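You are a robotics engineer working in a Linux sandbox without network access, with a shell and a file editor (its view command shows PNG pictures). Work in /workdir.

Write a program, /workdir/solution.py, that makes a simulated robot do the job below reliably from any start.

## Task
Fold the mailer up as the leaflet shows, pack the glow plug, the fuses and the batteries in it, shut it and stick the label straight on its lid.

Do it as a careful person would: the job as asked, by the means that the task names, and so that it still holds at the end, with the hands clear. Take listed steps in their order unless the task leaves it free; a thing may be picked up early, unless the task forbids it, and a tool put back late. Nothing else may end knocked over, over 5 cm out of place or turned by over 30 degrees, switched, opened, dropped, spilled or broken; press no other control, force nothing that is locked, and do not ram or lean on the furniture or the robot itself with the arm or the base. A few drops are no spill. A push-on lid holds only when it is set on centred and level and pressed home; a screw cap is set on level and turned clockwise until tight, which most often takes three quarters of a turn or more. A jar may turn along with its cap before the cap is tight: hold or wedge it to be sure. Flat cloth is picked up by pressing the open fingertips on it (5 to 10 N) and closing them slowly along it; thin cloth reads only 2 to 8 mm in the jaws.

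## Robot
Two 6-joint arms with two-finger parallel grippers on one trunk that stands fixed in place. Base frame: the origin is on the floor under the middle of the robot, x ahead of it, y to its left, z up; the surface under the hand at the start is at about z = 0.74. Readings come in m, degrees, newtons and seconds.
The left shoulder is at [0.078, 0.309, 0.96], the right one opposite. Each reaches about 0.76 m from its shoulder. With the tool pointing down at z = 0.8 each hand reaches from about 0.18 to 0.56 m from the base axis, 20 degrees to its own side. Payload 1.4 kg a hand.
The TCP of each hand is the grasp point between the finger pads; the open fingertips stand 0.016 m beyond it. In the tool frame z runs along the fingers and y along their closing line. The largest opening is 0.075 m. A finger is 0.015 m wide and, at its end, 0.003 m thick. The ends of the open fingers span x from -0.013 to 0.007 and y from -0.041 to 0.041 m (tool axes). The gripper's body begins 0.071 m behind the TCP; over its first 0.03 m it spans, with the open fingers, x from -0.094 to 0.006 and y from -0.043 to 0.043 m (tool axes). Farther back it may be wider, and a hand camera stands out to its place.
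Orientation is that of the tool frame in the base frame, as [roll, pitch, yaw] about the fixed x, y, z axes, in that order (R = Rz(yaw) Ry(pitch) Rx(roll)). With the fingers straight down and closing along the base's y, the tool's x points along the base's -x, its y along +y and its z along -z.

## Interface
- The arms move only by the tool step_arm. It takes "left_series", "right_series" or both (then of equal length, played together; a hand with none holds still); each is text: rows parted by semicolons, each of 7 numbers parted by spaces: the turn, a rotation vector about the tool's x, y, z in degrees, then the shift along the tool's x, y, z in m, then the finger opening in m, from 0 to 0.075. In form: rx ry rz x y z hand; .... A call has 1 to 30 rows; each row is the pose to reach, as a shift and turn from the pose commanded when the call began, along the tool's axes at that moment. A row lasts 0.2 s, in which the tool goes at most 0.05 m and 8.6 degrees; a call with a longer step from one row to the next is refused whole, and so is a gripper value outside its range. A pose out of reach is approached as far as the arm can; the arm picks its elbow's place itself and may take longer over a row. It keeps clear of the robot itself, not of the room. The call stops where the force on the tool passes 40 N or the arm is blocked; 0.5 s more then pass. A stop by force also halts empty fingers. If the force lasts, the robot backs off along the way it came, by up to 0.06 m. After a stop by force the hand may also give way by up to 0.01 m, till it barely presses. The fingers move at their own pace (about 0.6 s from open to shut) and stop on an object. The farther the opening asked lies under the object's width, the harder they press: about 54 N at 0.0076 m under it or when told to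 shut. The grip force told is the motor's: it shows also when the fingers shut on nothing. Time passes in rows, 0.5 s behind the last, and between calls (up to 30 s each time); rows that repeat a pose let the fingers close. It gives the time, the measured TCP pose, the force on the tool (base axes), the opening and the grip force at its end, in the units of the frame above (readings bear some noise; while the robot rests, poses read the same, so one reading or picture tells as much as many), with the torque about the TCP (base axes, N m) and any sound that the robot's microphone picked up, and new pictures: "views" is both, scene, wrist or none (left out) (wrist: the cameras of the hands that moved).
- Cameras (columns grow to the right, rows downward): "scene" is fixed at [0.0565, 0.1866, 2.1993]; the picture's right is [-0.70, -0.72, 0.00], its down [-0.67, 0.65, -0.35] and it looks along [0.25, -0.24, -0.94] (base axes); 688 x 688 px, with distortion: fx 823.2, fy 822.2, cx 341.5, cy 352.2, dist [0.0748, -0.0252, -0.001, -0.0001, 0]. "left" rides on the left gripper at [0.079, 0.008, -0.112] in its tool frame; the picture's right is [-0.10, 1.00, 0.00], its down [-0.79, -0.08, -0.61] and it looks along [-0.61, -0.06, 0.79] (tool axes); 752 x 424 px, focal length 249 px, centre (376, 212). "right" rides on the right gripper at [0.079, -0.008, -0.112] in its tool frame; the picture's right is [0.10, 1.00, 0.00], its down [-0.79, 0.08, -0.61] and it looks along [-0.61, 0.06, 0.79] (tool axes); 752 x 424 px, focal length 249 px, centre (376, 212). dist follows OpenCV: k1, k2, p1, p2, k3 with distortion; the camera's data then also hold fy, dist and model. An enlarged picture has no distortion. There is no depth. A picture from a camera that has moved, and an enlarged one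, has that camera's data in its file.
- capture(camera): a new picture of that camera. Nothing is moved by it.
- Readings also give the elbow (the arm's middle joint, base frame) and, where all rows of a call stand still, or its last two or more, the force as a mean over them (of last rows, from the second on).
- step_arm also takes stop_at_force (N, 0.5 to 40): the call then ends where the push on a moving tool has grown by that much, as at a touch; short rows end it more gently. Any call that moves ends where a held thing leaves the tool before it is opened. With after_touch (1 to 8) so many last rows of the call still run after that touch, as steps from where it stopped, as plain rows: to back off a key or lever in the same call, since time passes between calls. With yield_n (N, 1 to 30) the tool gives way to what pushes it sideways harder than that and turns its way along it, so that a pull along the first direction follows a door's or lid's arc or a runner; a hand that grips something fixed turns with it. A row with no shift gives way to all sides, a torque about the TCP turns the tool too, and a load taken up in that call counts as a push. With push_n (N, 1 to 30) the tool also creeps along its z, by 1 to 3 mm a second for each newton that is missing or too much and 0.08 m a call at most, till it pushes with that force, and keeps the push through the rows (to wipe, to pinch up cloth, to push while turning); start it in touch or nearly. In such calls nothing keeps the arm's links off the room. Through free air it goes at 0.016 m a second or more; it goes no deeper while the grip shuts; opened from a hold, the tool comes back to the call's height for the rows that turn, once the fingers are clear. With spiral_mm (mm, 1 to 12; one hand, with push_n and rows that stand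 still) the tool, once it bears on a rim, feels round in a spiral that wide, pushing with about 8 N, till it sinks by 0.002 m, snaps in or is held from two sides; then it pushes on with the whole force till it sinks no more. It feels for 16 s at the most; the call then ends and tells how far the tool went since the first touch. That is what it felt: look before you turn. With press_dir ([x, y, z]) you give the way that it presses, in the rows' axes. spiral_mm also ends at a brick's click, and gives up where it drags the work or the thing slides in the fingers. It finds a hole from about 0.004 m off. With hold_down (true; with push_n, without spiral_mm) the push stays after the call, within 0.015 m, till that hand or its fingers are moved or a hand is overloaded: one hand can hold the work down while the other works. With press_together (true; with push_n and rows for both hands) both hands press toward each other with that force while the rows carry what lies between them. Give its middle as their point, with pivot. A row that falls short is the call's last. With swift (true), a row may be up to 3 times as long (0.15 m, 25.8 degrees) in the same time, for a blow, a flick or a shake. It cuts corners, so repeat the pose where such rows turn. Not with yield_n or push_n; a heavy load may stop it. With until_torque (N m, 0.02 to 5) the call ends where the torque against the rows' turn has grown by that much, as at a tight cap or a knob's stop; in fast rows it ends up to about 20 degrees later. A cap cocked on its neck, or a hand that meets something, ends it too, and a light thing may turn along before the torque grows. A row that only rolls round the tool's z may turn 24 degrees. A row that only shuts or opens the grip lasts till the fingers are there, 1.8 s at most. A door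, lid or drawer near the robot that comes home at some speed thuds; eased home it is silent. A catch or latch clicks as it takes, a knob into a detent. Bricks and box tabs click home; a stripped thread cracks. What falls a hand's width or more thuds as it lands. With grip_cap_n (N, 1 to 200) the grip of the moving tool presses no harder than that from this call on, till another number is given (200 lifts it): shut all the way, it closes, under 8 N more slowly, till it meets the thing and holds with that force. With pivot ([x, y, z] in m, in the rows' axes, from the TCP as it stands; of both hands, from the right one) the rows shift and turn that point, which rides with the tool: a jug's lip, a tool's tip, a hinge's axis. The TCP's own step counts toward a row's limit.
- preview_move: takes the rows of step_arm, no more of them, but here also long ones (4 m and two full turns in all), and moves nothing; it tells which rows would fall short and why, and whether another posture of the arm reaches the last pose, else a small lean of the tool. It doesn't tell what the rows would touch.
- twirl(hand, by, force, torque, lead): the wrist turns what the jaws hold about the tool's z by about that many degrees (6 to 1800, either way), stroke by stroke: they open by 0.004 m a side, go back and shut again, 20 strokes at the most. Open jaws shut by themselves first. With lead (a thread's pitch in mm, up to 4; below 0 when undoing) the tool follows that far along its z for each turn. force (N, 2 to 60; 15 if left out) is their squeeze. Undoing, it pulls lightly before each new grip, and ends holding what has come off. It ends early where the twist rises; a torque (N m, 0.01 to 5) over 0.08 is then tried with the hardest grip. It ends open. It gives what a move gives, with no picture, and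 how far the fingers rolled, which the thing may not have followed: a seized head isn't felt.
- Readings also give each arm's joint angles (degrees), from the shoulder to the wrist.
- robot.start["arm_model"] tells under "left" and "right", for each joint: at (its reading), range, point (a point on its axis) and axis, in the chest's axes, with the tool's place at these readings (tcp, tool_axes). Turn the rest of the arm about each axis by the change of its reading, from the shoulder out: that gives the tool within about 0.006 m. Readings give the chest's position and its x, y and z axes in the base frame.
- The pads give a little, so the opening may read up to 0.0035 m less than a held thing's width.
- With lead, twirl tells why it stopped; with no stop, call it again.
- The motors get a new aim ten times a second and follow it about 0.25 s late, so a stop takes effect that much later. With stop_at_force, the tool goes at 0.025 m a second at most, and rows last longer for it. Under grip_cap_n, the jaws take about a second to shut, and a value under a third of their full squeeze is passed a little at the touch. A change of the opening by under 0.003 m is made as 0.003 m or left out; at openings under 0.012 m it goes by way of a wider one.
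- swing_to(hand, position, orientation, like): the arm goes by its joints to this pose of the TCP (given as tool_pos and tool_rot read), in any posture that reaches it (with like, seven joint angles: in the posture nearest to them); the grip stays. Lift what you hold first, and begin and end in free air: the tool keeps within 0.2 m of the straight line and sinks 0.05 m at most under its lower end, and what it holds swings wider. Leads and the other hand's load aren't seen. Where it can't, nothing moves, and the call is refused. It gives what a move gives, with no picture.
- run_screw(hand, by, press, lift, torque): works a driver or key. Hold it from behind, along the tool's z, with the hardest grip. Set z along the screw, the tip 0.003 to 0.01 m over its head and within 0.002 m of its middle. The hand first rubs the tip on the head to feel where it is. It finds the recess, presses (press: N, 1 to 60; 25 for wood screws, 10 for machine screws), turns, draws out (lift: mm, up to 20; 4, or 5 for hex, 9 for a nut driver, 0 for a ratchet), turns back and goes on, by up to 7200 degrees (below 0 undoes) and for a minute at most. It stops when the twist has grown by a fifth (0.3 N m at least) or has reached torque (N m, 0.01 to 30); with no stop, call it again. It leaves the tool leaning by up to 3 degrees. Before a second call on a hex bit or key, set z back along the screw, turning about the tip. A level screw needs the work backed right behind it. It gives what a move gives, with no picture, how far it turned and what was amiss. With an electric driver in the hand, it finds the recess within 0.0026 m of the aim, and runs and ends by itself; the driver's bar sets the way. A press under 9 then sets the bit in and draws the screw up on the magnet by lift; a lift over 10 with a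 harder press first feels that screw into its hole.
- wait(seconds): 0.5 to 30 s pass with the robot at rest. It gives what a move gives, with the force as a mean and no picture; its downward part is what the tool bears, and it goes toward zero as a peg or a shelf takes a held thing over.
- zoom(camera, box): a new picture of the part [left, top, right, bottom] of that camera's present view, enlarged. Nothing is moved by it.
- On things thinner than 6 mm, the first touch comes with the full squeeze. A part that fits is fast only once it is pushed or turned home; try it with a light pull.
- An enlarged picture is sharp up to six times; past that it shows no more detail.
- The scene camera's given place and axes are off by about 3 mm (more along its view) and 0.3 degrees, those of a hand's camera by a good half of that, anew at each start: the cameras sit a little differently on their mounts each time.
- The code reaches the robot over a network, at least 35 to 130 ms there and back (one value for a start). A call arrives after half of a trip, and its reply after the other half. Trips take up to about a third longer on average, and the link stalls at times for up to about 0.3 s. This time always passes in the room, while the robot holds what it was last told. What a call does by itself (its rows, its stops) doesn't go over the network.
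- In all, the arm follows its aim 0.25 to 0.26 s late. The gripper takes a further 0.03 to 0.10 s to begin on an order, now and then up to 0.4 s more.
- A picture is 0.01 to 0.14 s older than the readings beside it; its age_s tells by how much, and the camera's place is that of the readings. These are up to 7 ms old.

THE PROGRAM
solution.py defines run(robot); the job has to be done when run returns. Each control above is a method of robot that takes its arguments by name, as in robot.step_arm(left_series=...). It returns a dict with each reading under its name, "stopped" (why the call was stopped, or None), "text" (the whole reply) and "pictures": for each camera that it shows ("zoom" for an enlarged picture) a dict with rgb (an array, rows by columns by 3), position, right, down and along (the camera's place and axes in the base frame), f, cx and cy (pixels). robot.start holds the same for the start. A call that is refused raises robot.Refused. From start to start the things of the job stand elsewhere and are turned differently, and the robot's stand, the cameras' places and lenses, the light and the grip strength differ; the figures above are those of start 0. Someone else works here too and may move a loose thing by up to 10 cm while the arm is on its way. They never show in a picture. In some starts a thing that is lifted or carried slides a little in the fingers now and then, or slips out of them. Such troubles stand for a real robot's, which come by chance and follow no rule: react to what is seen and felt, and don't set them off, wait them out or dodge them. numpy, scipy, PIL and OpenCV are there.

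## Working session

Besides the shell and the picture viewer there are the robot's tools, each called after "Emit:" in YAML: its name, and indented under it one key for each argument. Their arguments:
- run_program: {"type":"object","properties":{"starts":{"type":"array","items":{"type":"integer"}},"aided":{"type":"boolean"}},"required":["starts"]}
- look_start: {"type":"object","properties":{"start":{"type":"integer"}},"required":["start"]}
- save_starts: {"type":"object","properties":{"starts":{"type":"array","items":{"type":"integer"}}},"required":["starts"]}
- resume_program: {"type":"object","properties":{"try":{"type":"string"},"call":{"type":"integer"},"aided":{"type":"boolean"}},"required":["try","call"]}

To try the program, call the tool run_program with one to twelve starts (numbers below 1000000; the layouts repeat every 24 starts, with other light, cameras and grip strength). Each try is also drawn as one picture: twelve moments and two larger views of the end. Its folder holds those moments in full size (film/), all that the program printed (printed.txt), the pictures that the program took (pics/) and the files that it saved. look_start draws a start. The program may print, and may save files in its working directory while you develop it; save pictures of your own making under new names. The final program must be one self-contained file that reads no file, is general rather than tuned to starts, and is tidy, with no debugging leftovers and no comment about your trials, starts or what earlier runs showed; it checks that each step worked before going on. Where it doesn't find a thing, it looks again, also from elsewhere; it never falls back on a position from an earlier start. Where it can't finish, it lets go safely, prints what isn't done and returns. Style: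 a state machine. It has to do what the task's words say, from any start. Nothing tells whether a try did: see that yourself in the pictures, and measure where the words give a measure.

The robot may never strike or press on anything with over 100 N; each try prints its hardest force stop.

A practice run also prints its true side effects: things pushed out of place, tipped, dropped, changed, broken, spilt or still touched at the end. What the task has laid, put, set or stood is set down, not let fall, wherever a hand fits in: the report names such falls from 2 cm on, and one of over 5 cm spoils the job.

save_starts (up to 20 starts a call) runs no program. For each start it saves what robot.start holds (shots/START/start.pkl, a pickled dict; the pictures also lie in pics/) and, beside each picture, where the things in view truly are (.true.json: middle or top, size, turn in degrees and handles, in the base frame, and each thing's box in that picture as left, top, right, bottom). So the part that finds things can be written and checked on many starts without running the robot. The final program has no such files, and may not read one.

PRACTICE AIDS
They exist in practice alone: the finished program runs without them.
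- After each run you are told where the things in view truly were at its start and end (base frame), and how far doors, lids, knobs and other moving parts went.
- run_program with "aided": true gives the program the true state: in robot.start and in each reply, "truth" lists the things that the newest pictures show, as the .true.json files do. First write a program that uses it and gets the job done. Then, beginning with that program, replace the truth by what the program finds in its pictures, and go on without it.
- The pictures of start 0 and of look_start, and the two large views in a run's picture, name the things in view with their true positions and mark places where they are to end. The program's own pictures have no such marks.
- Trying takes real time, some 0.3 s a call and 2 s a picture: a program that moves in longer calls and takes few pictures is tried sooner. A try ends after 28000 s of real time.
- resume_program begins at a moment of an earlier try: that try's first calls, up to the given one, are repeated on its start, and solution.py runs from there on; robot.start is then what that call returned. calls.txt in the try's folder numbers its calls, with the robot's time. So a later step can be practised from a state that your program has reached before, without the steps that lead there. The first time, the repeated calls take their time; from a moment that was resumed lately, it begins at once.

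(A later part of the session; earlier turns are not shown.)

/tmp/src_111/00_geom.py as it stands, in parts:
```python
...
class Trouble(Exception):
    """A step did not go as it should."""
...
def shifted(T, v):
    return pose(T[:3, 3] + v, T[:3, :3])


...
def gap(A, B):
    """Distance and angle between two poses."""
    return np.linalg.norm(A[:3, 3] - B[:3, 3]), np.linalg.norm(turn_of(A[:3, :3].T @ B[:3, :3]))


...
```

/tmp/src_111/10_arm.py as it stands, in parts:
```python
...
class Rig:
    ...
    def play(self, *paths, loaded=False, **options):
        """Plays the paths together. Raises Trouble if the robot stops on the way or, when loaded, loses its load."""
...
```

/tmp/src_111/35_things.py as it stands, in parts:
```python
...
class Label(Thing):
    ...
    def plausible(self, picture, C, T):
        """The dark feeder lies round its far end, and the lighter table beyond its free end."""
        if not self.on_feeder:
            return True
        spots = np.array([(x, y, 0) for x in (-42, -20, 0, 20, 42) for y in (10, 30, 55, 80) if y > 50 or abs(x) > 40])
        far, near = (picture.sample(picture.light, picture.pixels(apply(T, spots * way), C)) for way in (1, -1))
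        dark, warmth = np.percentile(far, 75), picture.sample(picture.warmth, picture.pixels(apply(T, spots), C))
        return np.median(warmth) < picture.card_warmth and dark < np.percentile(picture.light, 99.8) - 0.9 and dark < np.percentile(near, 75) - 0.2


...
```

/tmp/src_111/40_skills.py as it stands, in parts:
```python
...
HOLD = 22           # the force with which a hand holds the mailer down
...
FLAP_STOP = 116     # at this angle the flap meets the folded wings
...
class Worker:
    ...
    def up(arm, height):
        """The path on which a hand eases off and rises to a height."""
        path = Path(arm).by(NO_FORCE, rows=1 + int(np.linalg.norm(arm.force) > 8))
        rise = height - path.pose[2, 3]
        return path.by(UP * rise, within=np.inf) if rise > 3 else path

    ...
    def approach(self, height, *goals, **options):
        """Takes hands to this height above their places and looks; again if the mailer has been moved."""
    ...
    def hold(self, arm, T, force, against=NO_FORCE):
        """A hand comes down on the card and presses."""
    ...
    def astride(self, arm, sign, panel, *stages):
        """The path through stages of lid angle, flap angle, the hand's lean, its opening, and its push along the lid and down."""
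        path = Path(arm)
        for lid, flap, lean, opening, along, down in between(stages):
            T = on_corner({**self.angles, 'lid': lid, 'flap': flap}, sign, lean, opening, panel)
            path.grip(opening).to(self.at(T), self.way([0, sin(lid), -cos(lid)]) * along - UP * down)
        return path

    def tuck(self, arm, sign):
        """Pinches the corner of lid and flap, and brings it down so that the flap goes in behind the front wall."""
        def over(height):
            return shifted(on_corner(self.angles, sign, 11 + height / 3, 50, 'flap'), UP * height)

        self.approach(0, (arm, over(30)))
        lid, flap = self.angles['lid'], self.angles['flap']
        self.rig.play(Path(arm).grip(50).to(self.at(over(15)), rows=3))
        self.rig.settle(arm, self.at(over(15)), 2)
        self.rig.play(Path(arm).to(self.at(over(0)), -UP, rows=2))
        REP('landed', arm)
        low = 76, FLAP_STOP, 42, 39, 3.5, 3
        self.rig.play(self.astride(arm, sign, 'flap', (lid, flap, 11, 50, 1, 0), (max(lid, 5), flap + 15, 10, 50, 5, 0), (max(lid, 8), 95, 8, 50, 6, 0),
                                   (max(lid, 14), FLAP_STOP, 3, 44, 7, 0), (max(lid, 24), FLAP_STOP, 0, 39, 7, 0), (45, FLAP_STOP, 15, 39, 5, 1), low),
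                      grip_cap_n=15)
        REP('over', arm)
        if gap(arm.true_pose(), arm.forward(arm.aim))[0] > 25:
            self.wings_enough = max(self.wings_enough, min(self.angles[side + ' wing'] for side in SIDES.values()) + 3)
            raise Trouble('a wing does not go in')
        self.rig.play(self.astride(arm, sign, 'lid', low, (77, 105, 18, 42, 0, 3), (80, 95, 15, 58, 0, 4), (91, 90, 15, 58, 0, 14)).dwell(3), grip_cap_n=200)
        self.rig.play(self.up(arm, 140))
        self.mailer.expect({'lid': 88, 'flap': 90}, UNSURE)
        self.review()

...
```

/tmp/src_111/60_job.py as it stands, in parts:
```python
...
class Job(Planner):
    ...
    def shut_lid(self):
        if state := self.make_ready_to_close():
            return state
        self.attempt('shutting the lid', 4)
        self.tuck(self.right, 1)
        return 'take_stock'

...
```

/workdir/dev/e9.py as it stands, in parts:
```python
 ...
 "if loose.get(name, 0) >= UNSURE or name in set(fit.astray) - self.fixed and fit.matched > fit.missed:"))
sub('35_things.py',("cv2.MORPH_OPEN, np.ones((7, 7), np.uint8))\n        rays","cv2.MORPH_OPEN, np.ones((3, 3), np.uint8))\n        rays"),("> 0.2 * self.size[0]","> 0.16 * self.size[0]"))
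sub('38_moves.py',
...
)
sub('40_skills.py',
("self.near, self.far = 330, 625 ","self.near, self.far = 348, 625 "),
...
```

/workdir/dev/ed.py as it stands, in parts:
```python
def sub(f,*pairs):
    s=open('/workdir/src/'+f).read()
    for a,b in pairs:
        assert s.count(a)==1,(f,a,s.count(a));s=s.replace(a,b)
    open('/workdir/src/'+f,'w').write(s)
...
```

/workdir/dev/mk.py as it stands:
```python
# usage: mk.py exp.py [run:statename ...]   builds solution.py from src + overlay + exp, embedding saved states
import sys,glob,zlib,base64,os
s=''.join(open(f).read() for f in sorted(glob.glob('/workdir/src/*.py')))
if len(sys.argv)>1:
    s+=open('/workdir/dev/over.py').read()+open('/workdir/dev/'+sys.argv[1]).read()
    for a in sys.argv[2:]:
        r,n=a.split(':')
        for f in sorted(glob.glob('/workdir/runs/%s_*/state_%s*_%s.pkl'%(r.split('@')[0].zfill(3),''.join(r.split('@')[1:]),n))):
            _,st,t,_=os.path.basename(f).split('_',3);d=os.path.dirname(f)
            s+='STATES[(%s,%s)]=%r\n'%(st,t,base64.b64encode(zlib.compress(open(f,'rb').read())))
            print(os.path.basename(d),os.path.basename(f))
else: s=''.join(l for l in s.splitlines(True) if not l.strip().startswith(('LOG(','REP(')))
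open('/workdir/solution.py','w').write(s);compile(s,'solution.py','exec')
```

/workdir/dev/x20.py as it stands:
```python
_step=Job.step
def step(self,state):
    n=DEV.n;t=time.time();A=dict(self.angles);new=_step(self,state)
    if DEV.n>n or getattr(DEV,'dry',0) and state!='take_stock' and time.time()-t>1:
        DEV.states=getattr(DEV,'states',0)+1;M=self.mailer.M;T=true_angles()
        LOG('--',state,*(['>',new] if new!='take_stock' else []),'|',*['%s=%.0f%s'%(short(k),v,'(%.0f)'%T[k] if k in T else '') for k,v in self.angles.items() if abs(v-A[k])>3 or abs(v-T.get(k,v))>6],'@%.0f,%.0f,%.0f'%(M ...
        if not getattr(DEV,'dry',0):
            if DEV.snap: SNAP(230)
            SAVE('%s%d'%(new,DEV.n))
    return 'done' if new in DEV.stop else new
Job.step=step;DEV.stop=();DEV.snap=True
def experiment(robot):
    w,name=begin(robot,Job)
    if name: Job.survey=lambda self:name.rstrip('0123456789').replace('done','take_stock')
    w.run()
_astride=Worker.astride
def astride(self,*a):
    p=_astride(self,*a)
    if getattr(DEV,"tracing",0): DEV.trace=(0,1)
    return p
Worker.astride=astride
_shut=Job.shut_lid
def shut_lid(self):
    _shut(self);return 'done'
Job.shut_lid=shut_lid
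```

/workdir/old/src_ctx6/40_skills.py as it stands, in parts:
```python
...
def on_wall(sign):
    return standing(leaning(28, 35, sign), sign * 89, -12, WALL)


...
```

```bash
cd /workdir; awk '$1>1270' runs/112_start121/log.txt | cut -c1-230 | head -42
```

```text
1270.3   see82 lr ok 383/31 d-0,0,0 fl=15() Rto=88(83) Rin=92(97) Lto=88(80) Lwi=104(100)
1276.9   see83 lr ok 760/35 d1,0,0 Rto=88(83) Rin=92(97) Lto=88(80) Lwi=100(100)
1276.9 -- fold_wings | fl=15 Lto=88(80) Lwi=100(100) @425,-2,-90 @429,3,-90 t0 c879
1281.2   see84 lr ok 779/33 d1,0,0 Rto=88(83) Rin=92(97) Lto=88(80) Lin=92(100)
1288.2   see85 lr ok 496/25 d1,0,-0 Lto=88(80) Lin=92(100)
1292.5 hold l [-85.8 -16.4  64.4] aim [-89. -12.  65.] F [-3.2 -1.7 19.1] | fr=90 fl=15 Rwi=98 LF=90 LB=90 Lou=90 Lto=86 Lin=94 Lwi=100 @429,2,-90 t0
1295.5    !card -1 row 0 r:flap 3
1298.1 pinched r [ 25.2  56.8 178.2] aim [ 25.   58.1 180.4] F [ 2.  -1.1  1.5] w 2.3 | fr=90 fl=14 Rwi=98 LF=90 LB=90 Lou=90 Lto=86 Lin=93 Lwi=100 @430,2,-90 t0
1302.5 turned 100 r [ 25.9  70.6 167.4] aim [ 25.   71.4 166.7] F [ 2.1 -3.7  3.2] w 2.3 | fr=90 li=-10 fl=98 Rwi=98 LF=90 LB=90 Lou=90 Lto=86 Lin=93 Lwi=100 @430,2,-90 t0
1312.9   see86 lr ok 532/48 d-1,-0,-0
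1312.9 -- fold_flap | fl=55(54) @426,-1,-90 @430,1,-89 t0 c901
1321.4   see87 lr ok 467/49 d0,-0,-0 Lwi=104(100)
1325.4 landed r [ 16.9  57.4 193.6] aim [ 15.6  55.4 195.8] F [ 2.9 -4.7 -2.1] w 50.2 | fr=90 ba=90 li=2 fl=55 Rwi=98 LF=90 Lou=90 Lto=87 Lin=92 Lwi=100 @430,1,-89 t0
1325.4    !card -1 row 7 r:flap 18
1329.7 STOPPED stopped in row 13 (right hand): the held thing left the tool; the commanded pose is now the measured one
1331.2 over r [ 23.3 -36.   60.7] aim [ 15.6 -30.9  68. ] F [ 0.8 -0.3  4.6] w 37.4 | fr=91 li=82 fl=74 Rto=83 Rwi=98 LF=90 Lou=90 Lto=87 Lin=92 Lwi=100 @449,0,-88 t0
1341.2 RESYNC right 1.0 [0.7 0.5 0.2]
1343.1   see88 lr ok 617/15 d6,1,-1 li=52() fl=53(51) Rto=88(83) Rin=92(97) Lwi=104(100)
1343.1 -- shut_lid | li=52 @432,-0,-92 @443,0,-91 t0 c919
1351.8   see89 lr ok 459/7 d2,1,-0 Rto=88(83) Rin=92(97) Lwi=104(100)
1355.8 landed r [ 16.4 -38.  124.7] aim [ 15.6 -37.5 127.4] F [ 1.9 -4.5 -1. ] w 49.9 | fr=91 ba=91 li=52 fl=56 Rou=90 Rto=83 Rin=97 Rwi=98 Lto=87 Lwi=100 @443,0,-91 t0
1355.8    !card -1 row 15 r:flap 18
1360.3 over r [ 27.4 -32.7  58.9] aim [ 15.6 -30.9  68. ] F [ 0.3 -0.4  3.7] w 39.6 | fr=91 ba=91 li=85 fl=60 Rou=90 Rto=83 Rin=97 Rwi=98 Lto=87 Lwi=100 @471,-7,-93 t0
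1360.3    !card -1 row 0 r:flap 12
1363.7    !card -0 row 0 r:lid 5
1370.2   see90 lr ok 618/28 d11,-3,-3 li=55() fl=46(47) Rto=88(83) Rin=92(97)
1370.2 -- shut_lid | fl=46(47) @445,-3,-95 @463,-7,-95 t0 c934
1379.1   see91 lr ok 447/11 d4,1,-0 Rto=88(83) Rin=92(97) Lwi=103(100)
1385.0 landed r [ 16.  -41.  121.3] aim [ 15.6 -40.9 124.3] F [ 2.6 -3.8 -1.1] w 50.6 | fr=91 ba=91 li=55 fl=55 Rou=90 Rto=83 Rin=97 Rwi=98 Lto=87 Lwi=100 @463,-7,-95 t0
1385.0    !card -1 row 17 r:flap 18
1389.5 over r [ 28.4 -30.6  59.3] aim [ 15.6 -30.9  68. ] F [0.1 0.5 2.9] w 38.9 | fr=91 ba=91 li=85 fl=58 Rou=90 Rto=83 Rin=97 Rwi=98 Lto=87 Lin=92 Lwi=100 @498,-15,-96 t0
1389.5    !card -1 row 8 r:flap 12
1392.9    !card -1 row 0 r:flap 5
1399.4   see92 lr ok 614/52 d15,-5,-1 li=56() fl=46(47) Rto=88(83) Rin=92(97) Lwi=104(100)
1399.4 -- shut_lid | @464,-7,-96 @493,-16,-97 t0 c951
1409.0   see93 lr ok 453/16 d12,-1,-0 Rto=88(83) Rin=92(97) Lwi=104(100)
1413.4 landed r [ 18.1 -44.8 119.7] aim [ 15.6 -41.9 122.7] F [ 4.3 -4.5  0. ] w 49.7 | fr=91 ba=91 li=56 fl=53 Rou=90 Rto=83 Rin=97 Rwi=98 Lto=87 Lin=92 Lwi=100 @493,-16,-97 t0
1413.4    !card -1 row 16 r:flap 18
1418.0 over r [ 29.4 -30.2  60.7] aim [ 15.6 -30.9  68. ] F [ 0.1 -0.1  2.9] w 39.4 | fr=91 ba=91 li=85 fl=60 Rou=90 Rto=83 Rin=97 Rwi=98 Lto=87 Lwi=100 @527,-25,-98 t0
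1418.0    !card -1 row 3 r:flap 12
1421.4    !card -1 row 0 r:lid 5
1428.0   see94 lr ok 611/37 d14,-7,-2 li=56() fl=46(47) Rto=88(83) Rin=92(97) Lwi=104(100)
```

```bash
cd /workdir; grep -n "trace" -B1 -A8 dev/over.py | cut -c1-200 | head -40; grep -h " over r" runs/11[02]_start*/log.txt | cut -c1-200 | sed 's/aim.*F/F/; s/ R[FBoti][a-z]*=[0-9]*//g; s/ L[FBoti][a-z]*=[0-9]*//g'; grep -h -c "left the tool" runs/11[02]_start*/log.txt | tr '\n' ' '
```

```text
3-# ======== DEV OVERLAY
4:import os, io, time, pickle, base64, zlib, traceback
5-np.set_printoptions(precision=1, suppress=True, linewidth=200)
6-DEV = type('D', (), {})()
7:DEV.log = None; DEV.n = 0; DEV.t = 0; DEV.truth = {}; DEV.live = {}; DEV.k = 0; DEV.worker = None; DEV.trace = 0; DEV.pics = True; DEV.more = 0; DEV.keys = set(); DEV.keyed = 0
8-def LOG(*a):
9-    if DEV.log is None: DEV.log = open('log.txt', 'w')
10-    __import__('builtins').print('%5.1f' % DEV.t, *[('%.1f' % x if isinstance(x, (float, np.floating)) else x) for x in a], file=DEV.log, flush=True)
11-def start_number():
12-    import re
13-    return int(re.findall(r'start(\d+)', os.getcwd())[-1])
14-def variant(): return start_number() // 24
15-def short(n): return ''.join(w[0].upper() if w in ('left', 'right') else w[:2] for w in n.split()).replace('frea', 'F').replace('baea', 'B')
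--
67-        LOG('  truly', n, *([] if t is None else [c, 'in mailer', apply(inv(M), c), wrap(t['yaw'] - m['yaw']), 'tilt', t['tilt']]))
68:def who(): return '/'.join([f.name for f in traceback.extract_stack() if f.name in dir(Job)][2:])
69-def dev_snap(tag):
70-    w = DEV.worker; t = DEV.live.get('label')
71-    if getattr(DEV, 'snaps', 0): w.rig.picture('right'); SNAP(110, w.label.T[:3, 3]); t = DEV.live.get('label')
72-    return tag, apply(inv(w.label.T), w.right.true_pose()[:3, 3]), w.right.width, None if t is None else (np.array(t['centre']) * 1000, t['yaw'], t['tilt'])
73-def SNAP(r=170, p=None):
74-    w = DEV.worker
75-    if not DEV.pics: return
76-    pic = DEV.scene; p = w.mailer.M[:3, 3] + UP * 40 if p is None else p
--
116-    e = min((r[0][2] - p.arm.offset[2], p.arm.name[0]) for p in paths for r in p.rows)
117:    if e[0] < 33: LOG('   !elbow %.0f %s' % e, '/'.join([f.name for f in traceback.extract_stack() if f.name in dir(Job)][2:]))
118-    if worst[2][0] < 10: LOG('   !shelf %.0f row %d' % worst[2])
119:    if not DEV.trace: return _play(self, *paths, **options)
120:    first, step = DEV.trace; DEV.trace = 0; first = first % n
121-    cuts = sorted({0, n, *range(first, n, step)})
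122-    for a, b in zip(cuts, cuts[1:]):
123-        part = []
124-        for p in paths:
125-            q = Path(p.arm); q.rows = p.rows[a:b]; part.append(q)
126-        _play(self, *part, **options); REP('    r%d' % b, *[p.arm for p in paths])
127-        if getattr(DEV, 'cam', 0): TRUE(self.arms[DEV.cam])
128-Rig.play = play
--
156-    try: experiment(robot)
1427.6 over r [ 15.9 -25.9  73.3] F=90 Lwi=99 @428,-3,-88 t0
1146.7 over r [ 17.1 -28.7  72.2] F=90 Lwi=101 @414,-1,-87 t0
1436.4 over r [ 16.2 -23.6  79.8] F=90 Lwi=101 @441,-19,-90 t0
1079.9 over r [ 18.2 -30.1  71.9] F=90 Lwi=99 @428,-19,-93 t0
1295.4 over r [ 18.3 -28.2  71.6] F=90 Lwi=100 @422,-4,-89 t0
1075.3 over r [ 17.5 -25.6  73.2] F=90 Lwi=99 @430,-5,-89 t0
1212.4 over r [ 18.6 -29.8  71.9] F=90 Lwi=99 @431,10,-87 t0
1196.6 over r [ 15.4 -27.1  72.2] F=90 Lwi=99 @428,-2,-87 t0
1207.0 over r [ 17.8 -28.6  70.5] F=90 Lwi=100 @442,-13,-90 t0
1331.2 over r [ 23.3 -36.   60.7] F=90 Lwi=100 @449,0,-88 t0
1360.3 over r [ 27.4 -32.7  58.9] F [ 0.3 -0.4  3.7] w 39.6 | fr=91 ba=91 li=85 fl=60 Rwi=98 Lwi=100 @471,-7,-93 t0
1389.5 over r [ 28.4 -30.6  59.3] F [0.1 0.5 2.9] w 38.9 | fr=91 ba=91 li=85 fl=58 Rwi=98 Lwi=100 @498,-15,-96 t0
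1418.0 over r [ 29.4 -30.2  60.7] F [ 0.1 -0.1  2.9] w 39.4 | fr=91 ba=91 li=85 fl=60 Rwi=98 Lwi=100 @527,-25,-98 t0
1255.2 over r [ 16.1 -24.9  74.2] F=90 Lwi=101 @425,-7,-89 t0
1135.0 over r [ 15.4 -22.9  76.9] F=90 Lwi=99 @433,-19,-91 t0
1134.7 over r [ 16.4 -24.   74. ] F=90 Lwi=99 @424,-7,-87 t0
1396.0 over r [ 16.1 -25.1  76. ] F=90 Lwi=100 @439,-3,-89 t0
1185.8 over r [ 16.9 -24.8  73.6] F=90 Lwi=100 @433,-12,-89 t0
3 1 1 1 0 1 1 1 1 0 2 2 1 1 1 0 2 1 
```

```bash
cd /workdir; for d in runs/11[02]_start*; do grep -A3 " landed r" $d/log.txt | grep -v card | head -3| awk -v s=${d##*start} '{ if ($2=="landed") {printf "%s landed %s", s, $(NF-1)} else if ($2=="STOPPED") printf " STOP row %s", $6; else if ($2=="over") { match($0,/li=[0-9]+ fl=[0-9]+/); a=substr($0,RSTART,RLENGTH); match($0,/F \[[^]]*\] w [0-9.]+/); printf " over %s %s %s", a, substr($0,RSTART,RLENGTH), $(NF-1)} } END {print ""}'; done; grep -h "left the tool" -A1 runs/110_start11[0-3]/log.txt | cut -c1-90
```

```text
109 landed @415,-4,-89 STOP row 18 over li=72 fl=107 F [ 1.  -1.5  6.3] w 38.4 @428,-3,-88
110 landed @409,1,-88 STOP row 18 over li=72 fl=110 F [ 1.  -1.6  6.7] w 38.2 @414,-1,-87
111 landed @426,-19,-92 STOP row 13 over li=65 fl=105 F [-1.2 -0.3  4.1] w 38.5 @441,-19,-90
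112 landed @419,-18,-93 STOP row 15 over li=71 fl=105 F [-0.5 -1.9  6. ] w 37.9 @428,-19,-93

115 landed @415,-2,-89 STOP row 18 over li=72 fl=110 F [ 1.6 -0.9  5.4] w 38.5 @422,-4,-89
117 landed @417,-5,-89 STOP row 13 over li=72 fl=103 F [ 0.8 -1.3  6.3] w 40.0 @430,-5,-89
118 landed @419,9,-87 STOP row 16 over li=71 fl=103 F [ 1.3 -2.6  6.6] w 38.0 @431,10,-87
119 landed @420,-1,-88 STOP row 18 over li=72 fl=110 F [ 1.2 -0.8  5.3] w 38.4 @428,-2,-87
120 landed @434,-13,-91 over li=73 fl=109 F [ 0.3 -0.9  6.2] w 38.2 @442,-13,-90
121 landed @430,1,-89 STOP row 13 over li=82 fl=74 F [ 0.8 -0.3  4.6] w 37.4 @449,0,-88

123 landed @415,-8,-90 STOP row 18 over li=72 fl=109 F [ 2.1 -3.4  7.1] w 38.6 @425,-7,-89
124 landed @420,-16,-91 STOP row 18 over li=72 fl=106 F [-0.9 -1.8  8.6] w 38.6 @433,-19,-91
125 landed @412,-5,-88 STOP row 18 over li=72 fl=108 F [ 0.4 -1.2  6.8] w 38.8 @424,-7,-87

127 landed @425,-2,-89 STOP row 18 over li=72 fl=105 F [ 0.9 -2.5  7.1] w 38.6 @439,-3,-89
128 landed @418,-11,-90 STOP row 18 over li=73 fl=107 F [ 0.9 -1.9  7.8] w 38.2 @433,-12,-89
1145.9 STOPPED stopped in row 18 (right hand): the held thing left the tool; the commanded
1146.7 over r [ 17.1 -28.7  72.2] aim [ 15.6 -30.9  68. ] F [ 1.  -1.6  6.7] w 38.2 | fr=9
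--
1434.8 STOPPED stopped in row 13 (right hand): the held thing left the tool; the commanded
1436.4 over r [ 16.2 -23.6  79.8] aim [ 15.6 -30.9  68. ] F [-1.2 -0.3  4.1] w 38.5 | fr=9
--
1078.9 STOPPED stopped in row 15 (right hand): the held thing left the tool; the commanded
1079.9 over r [ 18.2 -30.1  71.9] aim [ 15.6 -30.9  68. ] F [-0.5 -1.9  6. ] w 37.9 | fr=9
```

```bash
cd /workdir; cat > dev/x22.py <<'E'
exec(open_x9) if 0 else None
E
cat dev/x20.py | sed 's/if getattr(DEV,"tracing",0): DEV.trace=(0,1)/if a[2]=="flap": DEV.trace=(5,1)/' > dev/x22.py; grep -n "def REP" -A9 dev/over.py | cut -c1-250; python3 dev/mk.py x22.py 112@121:take_stock901 && echo ok
```

```text
53:def REP(tag, *arms):
54-    w = DEV.worker; o = []
55-    for a in arms:
56-        o += [a.name[0], w.where(a)[:3, 3], 'aim', (inv(w.mailer.M) @ a.forward(a.aim))[:3, 3], 'F', w.mailer.M[:3, :3].T @ a.felt] + (['w', a.width] if a.width > 1 else [])
57-    LOG(tag, *o, '|', fmt(true_angles()), true_place())
58-def TRUE(arm):
59-    w = DEV.worker; k = w.mailer; p = w.rig.picture(arm.name); A = {**k.angles, **true_angles()}
60-    C = inv(k.M) @ k.camera(p); mount = inv(arm.forward(arm.angles)) @ p.pose @ pose(k.x[k.MOUNTS[arm.name]])
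61-    g = EdgeFit([View(p, C)], np.diag([8, 8, 8, 3, 3, 3]) ** 2, A, {}, np.zeros(6), [30, 20, 12, 8, 5, 3, 3])
62-    LOG('      true', (g.views[0].nudged(g.x) @ inv(mount))[:3, 3], g.x[3:6], g.matched, g.missed, fmt(true_angles()))
112_start121 state_121_13129_take_stock901.pkl
ok
```

Emit:
resume_program:
  try: "112_start121"
  call: 901
  aided: true

```text
start 121: the program ran to its end; ended at 1358 s after 32 calls; force stops 0; side effects: none; picture: runs/113_start121/film.png
truly, at the start (base frame, m): mailer middle [0.558, 0.131, 0.741], turned 53.0 degrees; glow plug middle [0.566, 0.414, 0.749], turned 141.0 degrees; mailer inside top [0.554, 0.133, 0.743], turned 53.0 degrees; fuses middle [0.433, 0.421, 0.748], turned 69.0 degrees; batteries middle [0.298, 0.352, 0.748], turned 57.0 degrees; label middle [0.406, -0.225, 0.815], turned -120.0 degrees; mailer tuck flap middle [0.358, 0.281, 0.741], turned to -0.0 degrees (shut 90.0, open 0.0); mailer lid middle [0.422, 0.233, 0.741], turned to -0.0 degrees (shut 90.0, open 0.0); mailer left lid wing middle [0.359, 0.15, 0.741], turned to 0.0 degrees (shut 90.0, open 0.0); mailer left inner wall middle [0.446, -0.018, 0.741], turned to 0.0 degrees (shut 90.0, open 0.0); mailer left back ear middle [0.421, 0.089, 0.741], turned to 0.0 degrees (shut 90.0, open 0.0); mailer left wall top middle [0.465, 0.007, 0.741], turned to 0.0 degrees (shut 90.0, open 0.0); mailer left outer wall middle [0.484, 0.033, 0.741], turned to -0.0 degrees (shut 90.0, open 0.0); mailer right lid wing middle [0.483, 0.316, 0.741], turned to 0.0 degrees (shut 90.0, open 0.0); mailer back wall middle [0.489, 0.182, 0.741], turned to -0.0 degrees (shut 90.0, open 0.0); label feeder middle [0.441, -0.245, 0.777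], turned -120.0 degrees
truly, at the end (base frame, m): label middle [0.406, -0.225, 0.815], turned -120.0 degrees; label feeder middle [0.441, -0.245, 0.777], turned -120.0 degrees; mailer right wall top middle [0.426, -0.093, 0.8], turned to 82.7 degrees (shut 90.0, open 0.0); mailer right front ear middle [0.394, -0.092, 0.769], turned to 89.5 degrees (shut 90.0, open 0.0); mailer left wall top middle [0.434, 0.087, 0.8], turned to 86.8 degrees (shut 90.0, open 0.0); mailer left front ear middle [0.402, 0.088, 0.769], turned to 89.5 degrees (shut 90.0, open 0.0); mailer right outer wall middle [0.426, -0.097, 0.771], turned to 89.6 degrees (shut 90.0, open 0.0); mailer right inner wall middle [0.426, -0.09, 0.772], turned to 96.6 degrees (shut 90.0, open 0.0); mailer left outer wall middle [0.434, 0.09, 0.771], turned to 89.5 degrees (shut 90.0, open 0.0); mailer right lid wing middle [0.427, -0.082, 0.776], turned to 98.1 degrees (shut 90.0, open 0.0); mailer left inner wall middle [0.434, 0.083, 0.771], turned to 92.5 degrees (shut 90.0, open 0.0); mailer left lid wing middle [0.434, 0.075, 0.776], turned to 100.0 degrees (shut 90.0, open 0.0); mailer front wall middle [0.373, -0.001, 0.77], turned to 89.3 degrees (shut 90.0, open 0.0); mailer tuck flap middle [0.376, -0.001, 0.769], turned to 88.0 degrees (shut 90.0, open 0.0); mailer lid middle [0.431, -0.003, 0.797], turned to 91.5 degrees (shut 90.0, open 0.0); mailer back wall middle [0.486, -0.006, 0.771], turned to 90.9 degrees (shut 90.0, open 0.0)
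truly, parts that move: mailer tuck flap turns from 90 (shut) to 0 (open) degrees: -0 at the start, -0 to 116.2 on the way, 88 at the end; mailer lid turns from 90 (shut) to 0 (open) degrees: -0 at the start, -10 to 91.5 on the way, 91.5 at the end; mailer left lid wing turns from 90 (shut) to 0 (open) degrees: 0 at the start, 0 to 172 on the way, 100 at the end; mailer left inner wall turns from 90 (shut) to 0 (open) degrees: 0 at the start, -1 to 108.3 on the way, 92.5 at the end; mailer left back ear turns from 90 (shut) to 0 (open) degrees: 0 at the start, -0.1 to 143.8 on the way, 89.5 at the end; mailer left wall top turns from 90 (shut) to 0 (open) degrees: 0 at the start, 0 to 99.2 on the way, 86.8 at the end; mailer left outer wall turns from 90 (shut) to 0 (open) degrees: -0 at the start, -0 to 90.5 on the way, 89.5 at the end; mailer right lid wing turns from 90 (shut) to 0 (open) degrees: 0 at the start, 0 to 170.2 on the way, 98.1 at the end
```

```bash
cd /workdir; cat > dev/t.sh <<'E'
#!/bin/bash
# tuck trace: dev/t.sh RUN START
grep -E " r[0-9]+ |landed|over|STOP|hold|TROUBLE| -- " runs/$(printf %03d $1)_start$2/log.txt | sed -E 's/ [RL](F|B|ou|to|in|wi)=[0-9()]*//g; s/ (fr|ba)=[0-9]*//g; s/  +/ /g; s/ t0$//' | cut -c1-${W:-150}
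E
chmod +x dev/t.sh; dev/t.sh 113 121
```

```text
1325.4 landed r [ 16.5 57.3 193.8] aim [ 15.6 55.4 195.9] F [ 3.6 -5.4 -1.9] w 50.2 | fl=56 @430,1,-89
1327.3 r5 r [ 17.2 27.7 159.9] aim [ 15.6 33.4 167.3] F [-0.6 -0.3 6.3] w 50.2 | li=14 fl=99 @430,1,-89
1328.6 r6 r [ 17.6 26. 154.1] aim [ 15.6 28.8 157.8] F [ 2.5 -4.5 3.8] w 47.3 | li=15 fl=109 @430,1,-89
1329.9 r7 r [ 18. 18.2 141.7] aim [ 15.6 25.8 148.8] F [ 2.4 -6.2 4.6] w 44.5 | li=15 fl=116 @430,1,-89
1331.2 r8 r [ 15.2 14.4 140.9] aim [ 15.6 9.3 137.2] F [-1.7 2. 7.6] w 39.6 | li=15 fl=116 @432,1,-89
1332.0 r9 r [ 15.5 9. 138. ] aim [ 15.6 2.7 131.7] F [-1.4 1.5 7.3] w 39.8 | li=18 fl=116 @432,1,-89
1332.8 r10 r [ 15.8 3.7 134.2] aim [ 15.6 -3.8 126.2] F [-1.7 1. 7.6] w 39.8 | li=22 fl=116 @432,1,-89
1333.5 r11 r [ 16. -1.2 130.4] aim [ 15.6 -9.2 119.7] F [-0.6 -0.1 7.1] w 39.8 | li=26 fl=116 @432,1,-89
1334.3 r12 r [ 16.5 -5.9 125.7] aim [ 15.6 -14.6 113.2] F [ 0.2 -0.9 7.5] w 39.8 | li=31 fl=116 @432,1,-89
1335.1 r13 r [ 16.4 -11.8 110.5] aim [ 15.6 -18.7 106.2] F [-1.8 0.7 4.5] w 39.2 | li=45 fl=116 @438,2,-89
1336.6 STOPPED stopped in row 1 (right hand): the held thing left the tool; the commanded pose is now the measured one
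1337.4 r14 r [ 15.2 -14.9 101.8] aim [ 15.6 -22.8 99.1] F [-2.8 2.8 2.8] w 39.2 | li=51 fl=115 @441,2,-89
1338.2 r15 r [ 15.2 -18.8 94.7] aim [ 15.6 -25.5 91.5] F [-2.5 1.7 1. ] w 39.2 | li=57 fl=114 @441,2,-89
1339.0 r16 r [ 16.2 -22.7 87.2] aim [ 15.6 -28.3 83.9] F [-2.6 2.6 0.5] w 39.2 | li=62 fl=113 @441,1,-89
1339.8 r17 r [ 16.2 -26.2 78. ] aim [ 15.6 -29.6 75.9] F [-0.6 -0.2 4.1] w 39.2 | li=68 fl=111 @441,1,-89
1341.4 STOPPED stopped in row 1 (right hand): the held thing left the tool; the commanded pose is now the measured one
1342.2 r18 r [ 17.4 -24.8 73.6] aim [ 15.6 -30.9 68. ] F [-0.6 -1.1 5.3] w 38.7 | li=71 fl=109 @444,2,-89
1342.2 over r [ 17.4 -24.8 73.6] aim [ 15.6 -30.9 68. ] F [-0.6 -1.1 5.3] w 38.7 | li=71 fl=109 @444,2,-89
1354.1 -- shut_lid > done | li=94 fl=102 @429,-3,-92 @430,-3,-93 t0 c933
```

```bash
cd /workdir; cat > /tmp/e3.py <<'E'
import sys; sys.path.insert(0,'dev')
from ed import sub,cut
sub('40_skills.py',
('''    def tuck(self, arm, sign):''','''    def tuck(self, arm, holder, sign):'''),
('''        self.approach(0, (arm, over(30)))
        lid, flap''','''        held = shifted(on_wall(-sign), [-4 * sign, 0, 0])
        self.approach(85, (arm, over(30)), (holder, held))
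        self.hold(holder, held, HOLD)
        lid, flap'''),
('''        self.rig.play(self.astride(arm, sign, 'flap', (lid, flap, 11, 50, 1, 0), (max(lid, 5), flap + 15, 10, 50, 5, 0), (max(lid, 8), 95, 8, 50, 6, 0),
                                   (max(lid, 14), FLAP_STOP, 3, 44, 7, 0), (max(lid, 24), FLAP_STOP, 0, 39, 7, 0), (45, FLAP_STOP, 15, 39, 5, 1), low),
                      grip_cap_n=15)
''','''        stages = [(lid, flap, 11, 50, 1, 0), (max(lid - 4, 5), flap + 15, 10, 50, 5, 0), (max(lid - 20, 8), 95, 8, 50, 6, 0),
                  (max(lid - 32, 14), FLAP_STOP, 3, 44, 7, 0), (24, FLAP_STOP, 0, 39, 7, 0), (45, FLAP_STOP, 15, 39, 5, 1), low]
        self.rig.play(self.astride(arm, sign, 'flap', *stages), grip_cap_n=15)
'''),
('''            raise Trouble('a wing does not go in')
''','''            raise Trouble('a wing does not go in')
        self.rig.play(self.up(holder, 110))
'''))
sub('60_job.py',("self.tuck(self.right, 1)","self.tuck(self.right, self.left, 1)"))
sub('35_things.py',('''dark < np.percentile(near, 75) - 0.2''','''dark < np.percentile(near, 90) - 0.2'''),
('''        """The dark feeder lies round its far end, and the lighter table beyond its free end."""
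        if not self.on_feeder:
            return True
''','''        """It lies as it did; or the dark feeder lies round its far end, and the lighter table beyond its free end."""
        if not self.on_feeder:
            return True
        if self.T is not None and gap(self.T, T)[0] < 35:
            return gap(self.T, T)[1] < 90
'''))
E
python3 /tmp/e3.py && python3 dev/mk.py x22.py 112@121:take_stock901 112@121:take_stock919 && echo ok
```

```text
112_start121 state_121_13129_take_stock901.pkl
112_start121 state_121_13431_take_stock919.pkl
ok
```

Emit:
resume_program:
  try: "112_start121"
  call: 919
  aided: true

```text
start 121: the program ran to its end; ended at 1421 s after 54 calls; force stops 0; side effects: none; picture: runs/114_start121/film.png
truly, at the start (base frame, m): mailer middle [0.558, 0.131, 0.741], turned 53.0 degrees; glow plug middle [0.566, 0.414, 0.749], turned 141.0 degrees; mailer inside top [0.554, 0.133, 0.743], turned 53.0 degrees; fuses middle [0.433, 0.421, 0.748], turned 69.0 degrees; batteries middle [0.298, 0.352, 0.748], turned 57.0 degrees; label middle [0.406, -0.225, 0.815], turned -120.0 degrees; mailer tuck flap middle [0.358, 0.281, 0.741], turned to -0.0 degrees (shut 90.0, open 0.0); mailer lid middle [0.422, 0.233, 0.741], turned to -0.0 degrees (shut 90.0, open 0.0); mailer left lid wing middle [0.359, 0.15, 0.741], turned to 0.0 degrees (shut 90.0, open 0.0); mailer left inner wall middle [0.446, -0.018, 0.741], turned to 0.0 degrees (shut 90.0, open 0.0); mailer left back ear middle [0.421, 0.089, 0.741], turned to 0.0 degrees (shut 90.0, open 0.0); mailer left wall top middle [0.465, 0.007, 0.741], turned to 0.0 degrees (shut 90.0, open 0.0); mailer left outer wall middle [0.484, 0.033, 0.741], turned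 to -0.0 degrees (shut 90.0, open 0.0); mailer right lid wing middle [0.483, 0.316, 0.741], turned to 0.0 degrees (shut 90.0, open 0.0); mailer back wall middle [0.489, 0.182, 0.741], turned to -0.0 degrees (shut 90.0, open 0.0); label feeder middle [0.441, -0.245, 0.777], turned -120.0 degrees
truly, at the end (base frame, m): mailer middle [0.465, -0.007, 0.741], turned -96.0 degrees; glow plug middle [0.435, -0.003, 0.752], turned 82.0 degrees; mailer inside top [0.469, -0.008, 0.743], turned -96.0 degrees; fuses middle [0.484, 0.015, 0.751], turned -5.0 degrees; batteries middle [0.471, -0.042, 0.751], turned -5.0 degrees; label middle [0.406, -0.225, 0.815], turned -120.0 degrees; label feeder middle [0.441, -0.245, 0.777], turned -120.0 degrees; mailer right wall top middle [0.455, -0.097, 0.8], turned to 82.7 degrees (shut 90.0, open 0.0); mailer right lid wing middle [0.454, -0.086, 0.816], turned to 98.0 degrees (shut 90.0, open 0.0); mailer right outer wall middle [0.455, -0.1, 0.771], turned to 89.6 degrees (shut 90.0, open 0.0); mailer right inner wall middle [0.456, -0.093, 0.772], turned to 96.5 degrees (shut 90.0, open 0.0); mailer left lid wing middle [0.472, 0.071, 0.816], turned to 99.9 degrees (shut 90.0, open 0.0); mailer left wall top middle [0.476, 0.082, 0.8], turned to 86.8 degrees (shut 90.0, open 0.0); mailer left outer wall middle [0.476, 0.085, 0.771], turned to 89.5 degrees (shut 90.0, open 0.0); mailer tuck flap middle [0.408, -0.001, 0.86], turned to 47.6 degrees (shut 90.0, open 0.0); mailer left inner wall middle [0.475, 0.078, 0.771], turned to 92.5 degrees (shut 90.0, open 0.0)
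truly, parts that move: mailer tuck flap turns from 90 (shut) to 0 (open) degrees: -0 at the start, -0 to 109.9 on the way, 47.6 at the end; mailer lid turns from 90 (shut) to 0 (open) degrees: -0 at the start, -0 to 87.1 on the way, 52.1 at the end; mailer left lid wing turns from 90 (shut) to 0 (open) degrees: 0 at the start, 0 to 100.2 on the way, 99.9 at the end; mailer left inner wall turns from 90 (shut) to 0 (open) degrees: 0 at the start, 0 to 92.5 on the way, 92.5 at the end; mailer left back ear turns from 90 (shut) to 0 (open) degrees: 0 at the start, 0 to 0 on the way, 0 at the end; mailer left wall top turns from 90 (shut) to 0 (open) degrees: 0 at the start, 0 to 86.8 on the way, 86.8 at the end; mailer left outer wall turns from 90 (shut) to 0 (open) degrees: -0 at the start, -0 to 90.4 on the way, 89.5 at the end; mailer right lid wing turns from 90 (shut) to 0 (open) degrees: 0 at the start, 0 to 98.2 on the way, 98 at the end
```

```bash
cd /workdir; dev/t.sh 114 121
```

```text
1355.4 TROUBLE shut_lid Trouble('the left hand did not come down on the card') 
1355.4 -- shut_lid > recover | @434,-0,-92 @443,0,-91 t0 c925
1366.3 -- recover | @434,1,-92 @443,0,-91 t0 c934
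1380.9 hold l [-91.9 -18.6 59.2] aim [-93. -12. 65.] F [-2.4 -1.4 22. ] | li=50 fl=51 @443,0,-91
1384.3 landed r [ 16.5 -40.8 124.8] aim [ 15.6 -38.5 127.4] F [ 2.7 -4.4 -0.2] w 49.9 | li=53 fl=55 @443,-1,-91
1386.3 r5 r [ 18.2 -13.1 127.4] aim [ 15.6 -4.6 138.5] F [ 1.5 -6.8 2. ] w 50.0 | li=46 fl=92 @443,-1,-91
1387.6 r6 r [ 18.4 -6.6 126.6] aim [ 15.6 5.7 140.9] F [ 2.3 -7.8 0.7] w 47.3 | li=44 fl=103 @444,-1,-91
1388.9 r7 r [ 19.1 -2.2 125.4] aim [ 15.6 16.6 142.4] F [ 3.3 -8. 1.5] w 44.6 | li=43 fl=110 @445,-1,-91
1389.8 r8 r [ 19.7 -3.5 123.8] aim [ 15.6 9.3 137.2] F [ 2.5 -8.1 2.1] w 39.4 | li=45 fl=107 @448,0,-89
1391.1 r9 r [ 19.9 -11.9 114.2] aim [ 15.6 2.7 131.7] F [-2.9 1.1 1.8] w 39.1 | li=54 fl=105 @448,0,-89
1391.9 r10 r [ 20.1 -16.7 110.2] aim [ 15.6 -3.8 126.2] F [-2.4 1.2 1.6] w 39.1 | li=57 fl=101 @448,0,-89
1392.7 r11 r [ 19.8 -20.9 105.2] aim [ 15.6 -9.2 119.7] F [-2.2 1. 1.3] w 39.1 | li=60 fl=98 @448,0,-89
1393.5 r12 r [ 20.1 -24.8 99.6] aim [ 15.6 -14.6 113.2] F [-2.6 1.1 1.8] w 39.1 | li=64 fl=95 @448,0,-89
1394.4 r13 r [ 19.7 -28.8 92.4] aim [ 15.6 -18.7 106.2] F [-2.9 0.7 1.1] w 39.1 | li=69 fl=92 @448,0,-89
1395.2 r14 r [ 19.9 -33.3 85.7] aim [ 15.6 -22.8 99.1] F [-2.7 0.5 0.6] w 38.9 | li=73 fl=86 @448,0,-89
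1396.0 r15 r [ 20.1 -36.1 78.3] aim [ 15.6 -25.5 91.5] F [-2.8 -0.2 1.5] w 38.9 | li=77 fl=83 @448,0,-89
1396.8 r16 r [ 20.4 -38.4 73. ] aim [ 15.6 -28.3 83.9] F [-1.8 -1.5 2.4] w 38.9 | li=80 fl=81 @448,0,-89
1397.6 r17 r [ 20.8 -41. 68.2] aim [ 15.6 -29.6 75.9] F [ 0.8 -5. 7.7] w 39.4 | li=80 fl=82 @448,0,-89
1398.9 STOPPED stopped in row 1 (right hand): the held thing left the tool; the commanded pose is now the measured one
1399.7 r18 r [ 17.4 -38.2 65.9] aim [ 15.6 -30.9 68. ] F [ 0.1 -2.2 5.4] w 39.1 | li=81 fl=80 @454,1,-87
1399.7 over r [ 17.4 -38.2 65.9] aim [ 15.6 -30.9 68. ] F [ 0.1 -2.2 5.4] w 39.1 | li=81 fl=80 @454,1,-87
1416.7 -- shut_lid > done | fl=47(48) @445,-1,-95 @465,-7,-96 t0 c973
```

```bash
cd /workdir; cat > /tmp/e4.py <<'E'
import sys; sys.path.insert(0,'dev')
from ed import sub,cut
sub('40_skills.py',
("held = shifted(on_wall(-sign), [-4 * sign, 0, 0])","held = shifted(on_wall(-sign), [-sign, 0, 0])"),
('''        stages = [(lid, flap, 11, 50, 1, 0), (max(lid - 4, 5), flap + 15, 10, 50, 5, 0), (max(lid - 20, 8), 95, 8, 50, 6, 0),
                  (max(lid - 32, 14), FLAP_STOP, 3, 44, 7, 0), (24, FLAP_STOP, 0, 39, 7, 0), (45, FLAP_STOP, 15, 39, 5, 1), low]
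''','''        lids = np.maximum([5, 8, 14, 24, 45], lid - np.array([4, 7, 8, 6, 0]))
        leans = np.interp(lids, [5, 14, 24, 45, 76], [10, 3, 0, 15, 42])
        stages = zip(lids, (flap + 15, 95, FLAP_STOP, FLAP_STOP, FLAP_STOP), leans, (50, 50, 44, 39, 39), (5, 6, 7, 7, 5), (0, 0, 0, 0, 1))
'''),
("self.astride(arm, sign, 'flap', *stages)","self.astride(arm, sign, 'flap', (lid, flap, 11, 50, 1, 0), *stages, low)"))
E
python3 /tmp/e4.py && sed -i 's/DEV.trace=(5,1)/DEV.trace=(2,1)/' dev/x22.py && python3 dev/mk.py x22.py 112@121:take_stock901 112@121:take_stock919 && echo ok
```

```text
112_start121 state_121_13129_take_stock901.pkl
112_start121 state_121_13431_take_stock919.pkl
ok
```

Emit:
resume_program:
  try: "112_start121"
  call: 919
  aided: true

```text
start 121: the program ran to its end; ended at 1393 s after 35 calls; force stops 0; side effects: none; picture: runs/115_start121/film.png
truly, at the start (base frame, m): mailer middle [0.558, 0.131, 0.741], turned 53.0 degrees; glow plug middle [0.566, 0.414, 0.749], turned 141.0 degrees; mailer inside top [0.554, 0.133, 0.743], turned 53.0 degrees; fuses middle [0.433, 0.421, 0.748], turned 69.0 degrees; batteries middle [0.298, 0.352, 0.748], turned 57.0 degrees; label middle [0.406, -0.225, 0.815], turned -120.0 degrees; mailer tuck flap middle [0.358, 0.281, 0.741], turned to -0.0 degrees (shut 90.0, open 0.0); mailer lid middle [0.422, 0.233, 0.741], turned to -0.0 degrees (shut 90.0, open 0.0); mailer left lid wing middle [0.359, 0.15, 0.741], turned to 0.0 degrees (shut 90.0, open 0.0); mailer left inner wall middle [0.446, -0.018, 0.741], turned to 0.0 degrees (shut 90.0, open 0.0); mailer left back ear middle [0.421, 0.089, 0.741], turned to 0.0 degrees (shut 90.0, open 0.0); mailer left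 wall top middle [0.465, 0.007, 0.741], turned to 0.0 degrees (shut 90.0, open 0.0); mailer left outer wall middle [0.484, 0.033, 0.741], turned to -0.0 degrees (shut 90.0, open 0.0); mailer right lid wing middle [0.483, 0.316, 0.741], turned to 0.0 degrees (shut 90.0, open 0.0); mailer back wall middle [0.489, 0.182, 0.741], turned to -0.0 degrees (shut 90.0, open 0.0); label feeder middle [0.441, -0.245, 0.777], turned -120.0 degrees
truly, at the end (base frame, m): mailer middle [0.468, -0.004, 0.741], turned -88.0 degrees; glow plug middle [0.438, -0.003, 0.752], turned 89.0 degrees; mailer inside top [0.472, -0.004, 0.743], turned -88.0 degrees; fuses middle [0.485, 0.022, 0.751], turned 3.0 degrees; batteries middle [0.481, -0.036, 0.751], turned 3.0 degrees; label middle [0.406, -0.225, 0.815], turned -120.0 degrees; label feeder middle [0.441, -0.245, 0.777], turned -120.0 degrees; mailer right lid wing middle [0.469, -0.083, 0.816], turned to 98.0 degrees (shut 90.0, open 0.0); mailer right wall top middle [0.471, -0.094, 0.8], turned to 82.7 degrees (shut 90.0, open 0.0); mailer left wall top middle [0.464, 0.086, 0.8], turned to 86.9 degrees (shut 90.0, open 0.0); mailer left lid wing middle [0.462, 0.074, 0.816], turned to 100.0 degrees (shut 90.0, open 0.0); mailer right outer wall middle [0.472, -0.097, 0.771], turned to 89.6 degrees (shut 90.0, open 0.0); mailer right inner wall middle [0.471, -0.09, 0.772], turned to 96.6 degrees (shut 90.0, open 0.0); mailer left outer wall middle [0.464, 0.09, 0.771], turned to 89.5 degrees (shut 90.0, open 0.0); mailer tuck flap middle [0.41, -0.006, 0.859], turned to 48.3 degrees (shut 90.0, open 0.0); mailer left inner wall middle [0.464, 0.083, 0.771], turned to 92.4 degrees (shut 90.0, open 0.0)
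truly, parts that move: mailer tuck flap turns from 90 (shut) to 0 (open) degrees: -0 at the start, -0 to 104.6 on the way, 48.3 at the end; mailer lid turns from 90 (shut) to 0 (open) degrees: -0 at the start, -0 to 87.1 on the way, 52.2 at the end; mailer left lid wing turns from 90 (shut) to 0 (open) degrees: 0 at the start, 0 to 100 on the way, 100 at the end; mailer left inner wall turns from 90 (shut) to 0 (open) degrees: 0 at the start, 0 to 92.5 on the way, 92.4 at the end; mailer left back ear turns from 90 (shut) to 0 (open) degrees: 0 at the start, 0 to 0 on the way, 0 at the end; mailer left wall top turns from 90 (shut) to 0 (open) degrees: 0 at the start, 0 to 86.9 on the way, 86.9 at the end; mailer left outer wall turns from 90 (shut) to 0 (open) degrees: -0 at the start, -0 to 90.4 on the way, 89.5 at the end; mailer right lid wing turns from 90 (shut) to 0 (open) degrees: 0 at the start, 0 to 98.1 on the way, 98 at the end
```

```bash
cd /workdir; dev/t.sh 115 121
```

```text
1356.3 hold l [-90. -16.4 60.8] aim [-90. -12. 65.] F [-5.9 -3.6 22.8] | li=50 fl=51 @444,-1,-91
1359.7 landed r [ 16.6 -39.6 124.8] aim [ 15.6 -38.4 127.4] F [ 2.1 -4.2 -1.3] w 49.9 | li=53 fl=56 @444,-1,-91
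1360.9 r2 r [ 21.1 -35.6 121.9] aim [ 15.6 -32.8 130. ] F [-3.2 1.4 1.1] w 49.9 | li=54 fl=69 @444,-1,-91
1361.7 r3 r [ 23. -30.2 119.7] aim [ 15.6 -29.2 126.4] F [ 2.9 -5.3 0.5] w 50.0 | li=53 fl=77 @444,-1,-91
1362.5 r4 r [ 23. -27. 115.2] aim [ 15.6 -24.8 123.2] F [ 3.7 -6.4 0.9] w 50.0 | li=53 fl=86 @444,-1,-91
1363.3 r5 r [ 23.1 -24.2 110.7] aim [ 15.6 -19.8 120.5] F [ 2.3 -7.3 1.1] w 50.0 | li=55 fl=94 @444,-1,-91
1364.6 r6 r [ 23.6 -21. 105.9] aim [ 15.6 -15.9 117.1] F [ 1.9 -6.9 1. ] w 47.3 | li=57 fl=98 @447,-2,-90
1365.9 r7 r [ 23.8 -18.7 101.8] aim [ 15.6 -11.5 114.7] F [ 1.6 -7.6 1.7] w 44.6 | li=58 fl=105 @447,-2,-90
1367.5 STOPPED stopped in row 1 (right hand): the held thing left the tool; the commanded pose is now the measured one
1368.3 r8 r [ 22.6 -10.5 102.5] aim [ 15.6 -15.8 111.4] F [-2.9 2.6 0.4] w 37.6 | li=65 fl=74 @472,-1,-85
1369.1 r9 r [ 24.4 -15.3 96.7] aim [ 15.6 -20.7 103.3] F [-1.4 2.8 -0.3] w 37.6 | li=68 fl=66 @475,-1,-84
1369.9 r10 r [ 24.6 -19.7 88.9] aim [ 15.6 -24.2 94.8] F [-1.6 2.6 0.6] w 37.6 | li=72 fl=63 @475,-1,-84
1370.7 r11 r [ 25. -23.1 81.3] aim [ 15.6 -27.7 86.2] F [-2.2 2.6 -0.7] w 37.6 | li=75 fl=62 @476,-1,-84
1371.5 r12 r [ 24.8 -25.7 72.3] aim [ 15.6 -29.3 77.1] F [0.4 0.3 2.4] w 37.6 | li=79 fl=62 @476,-1,-84
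1372.3 r13 r [ 25. -29.3 61.3] aim [ 15.6 -30.9 68. ] F [0.9 0.4 2.2] w 37.8 | li=85 fl=61 @476,-1,-84
1372.3 over r [ 25. -29.3 61.3] aim [ 15.6 -30.9 68. ] F [0.9 0.4 2.2] w 37.8 | li=85 fl=61 @476,-1,-84
1389.3 -- shut_lid > done | fl=50(48) @446,-6,-88 @468,-4,-88 t0 c954
```

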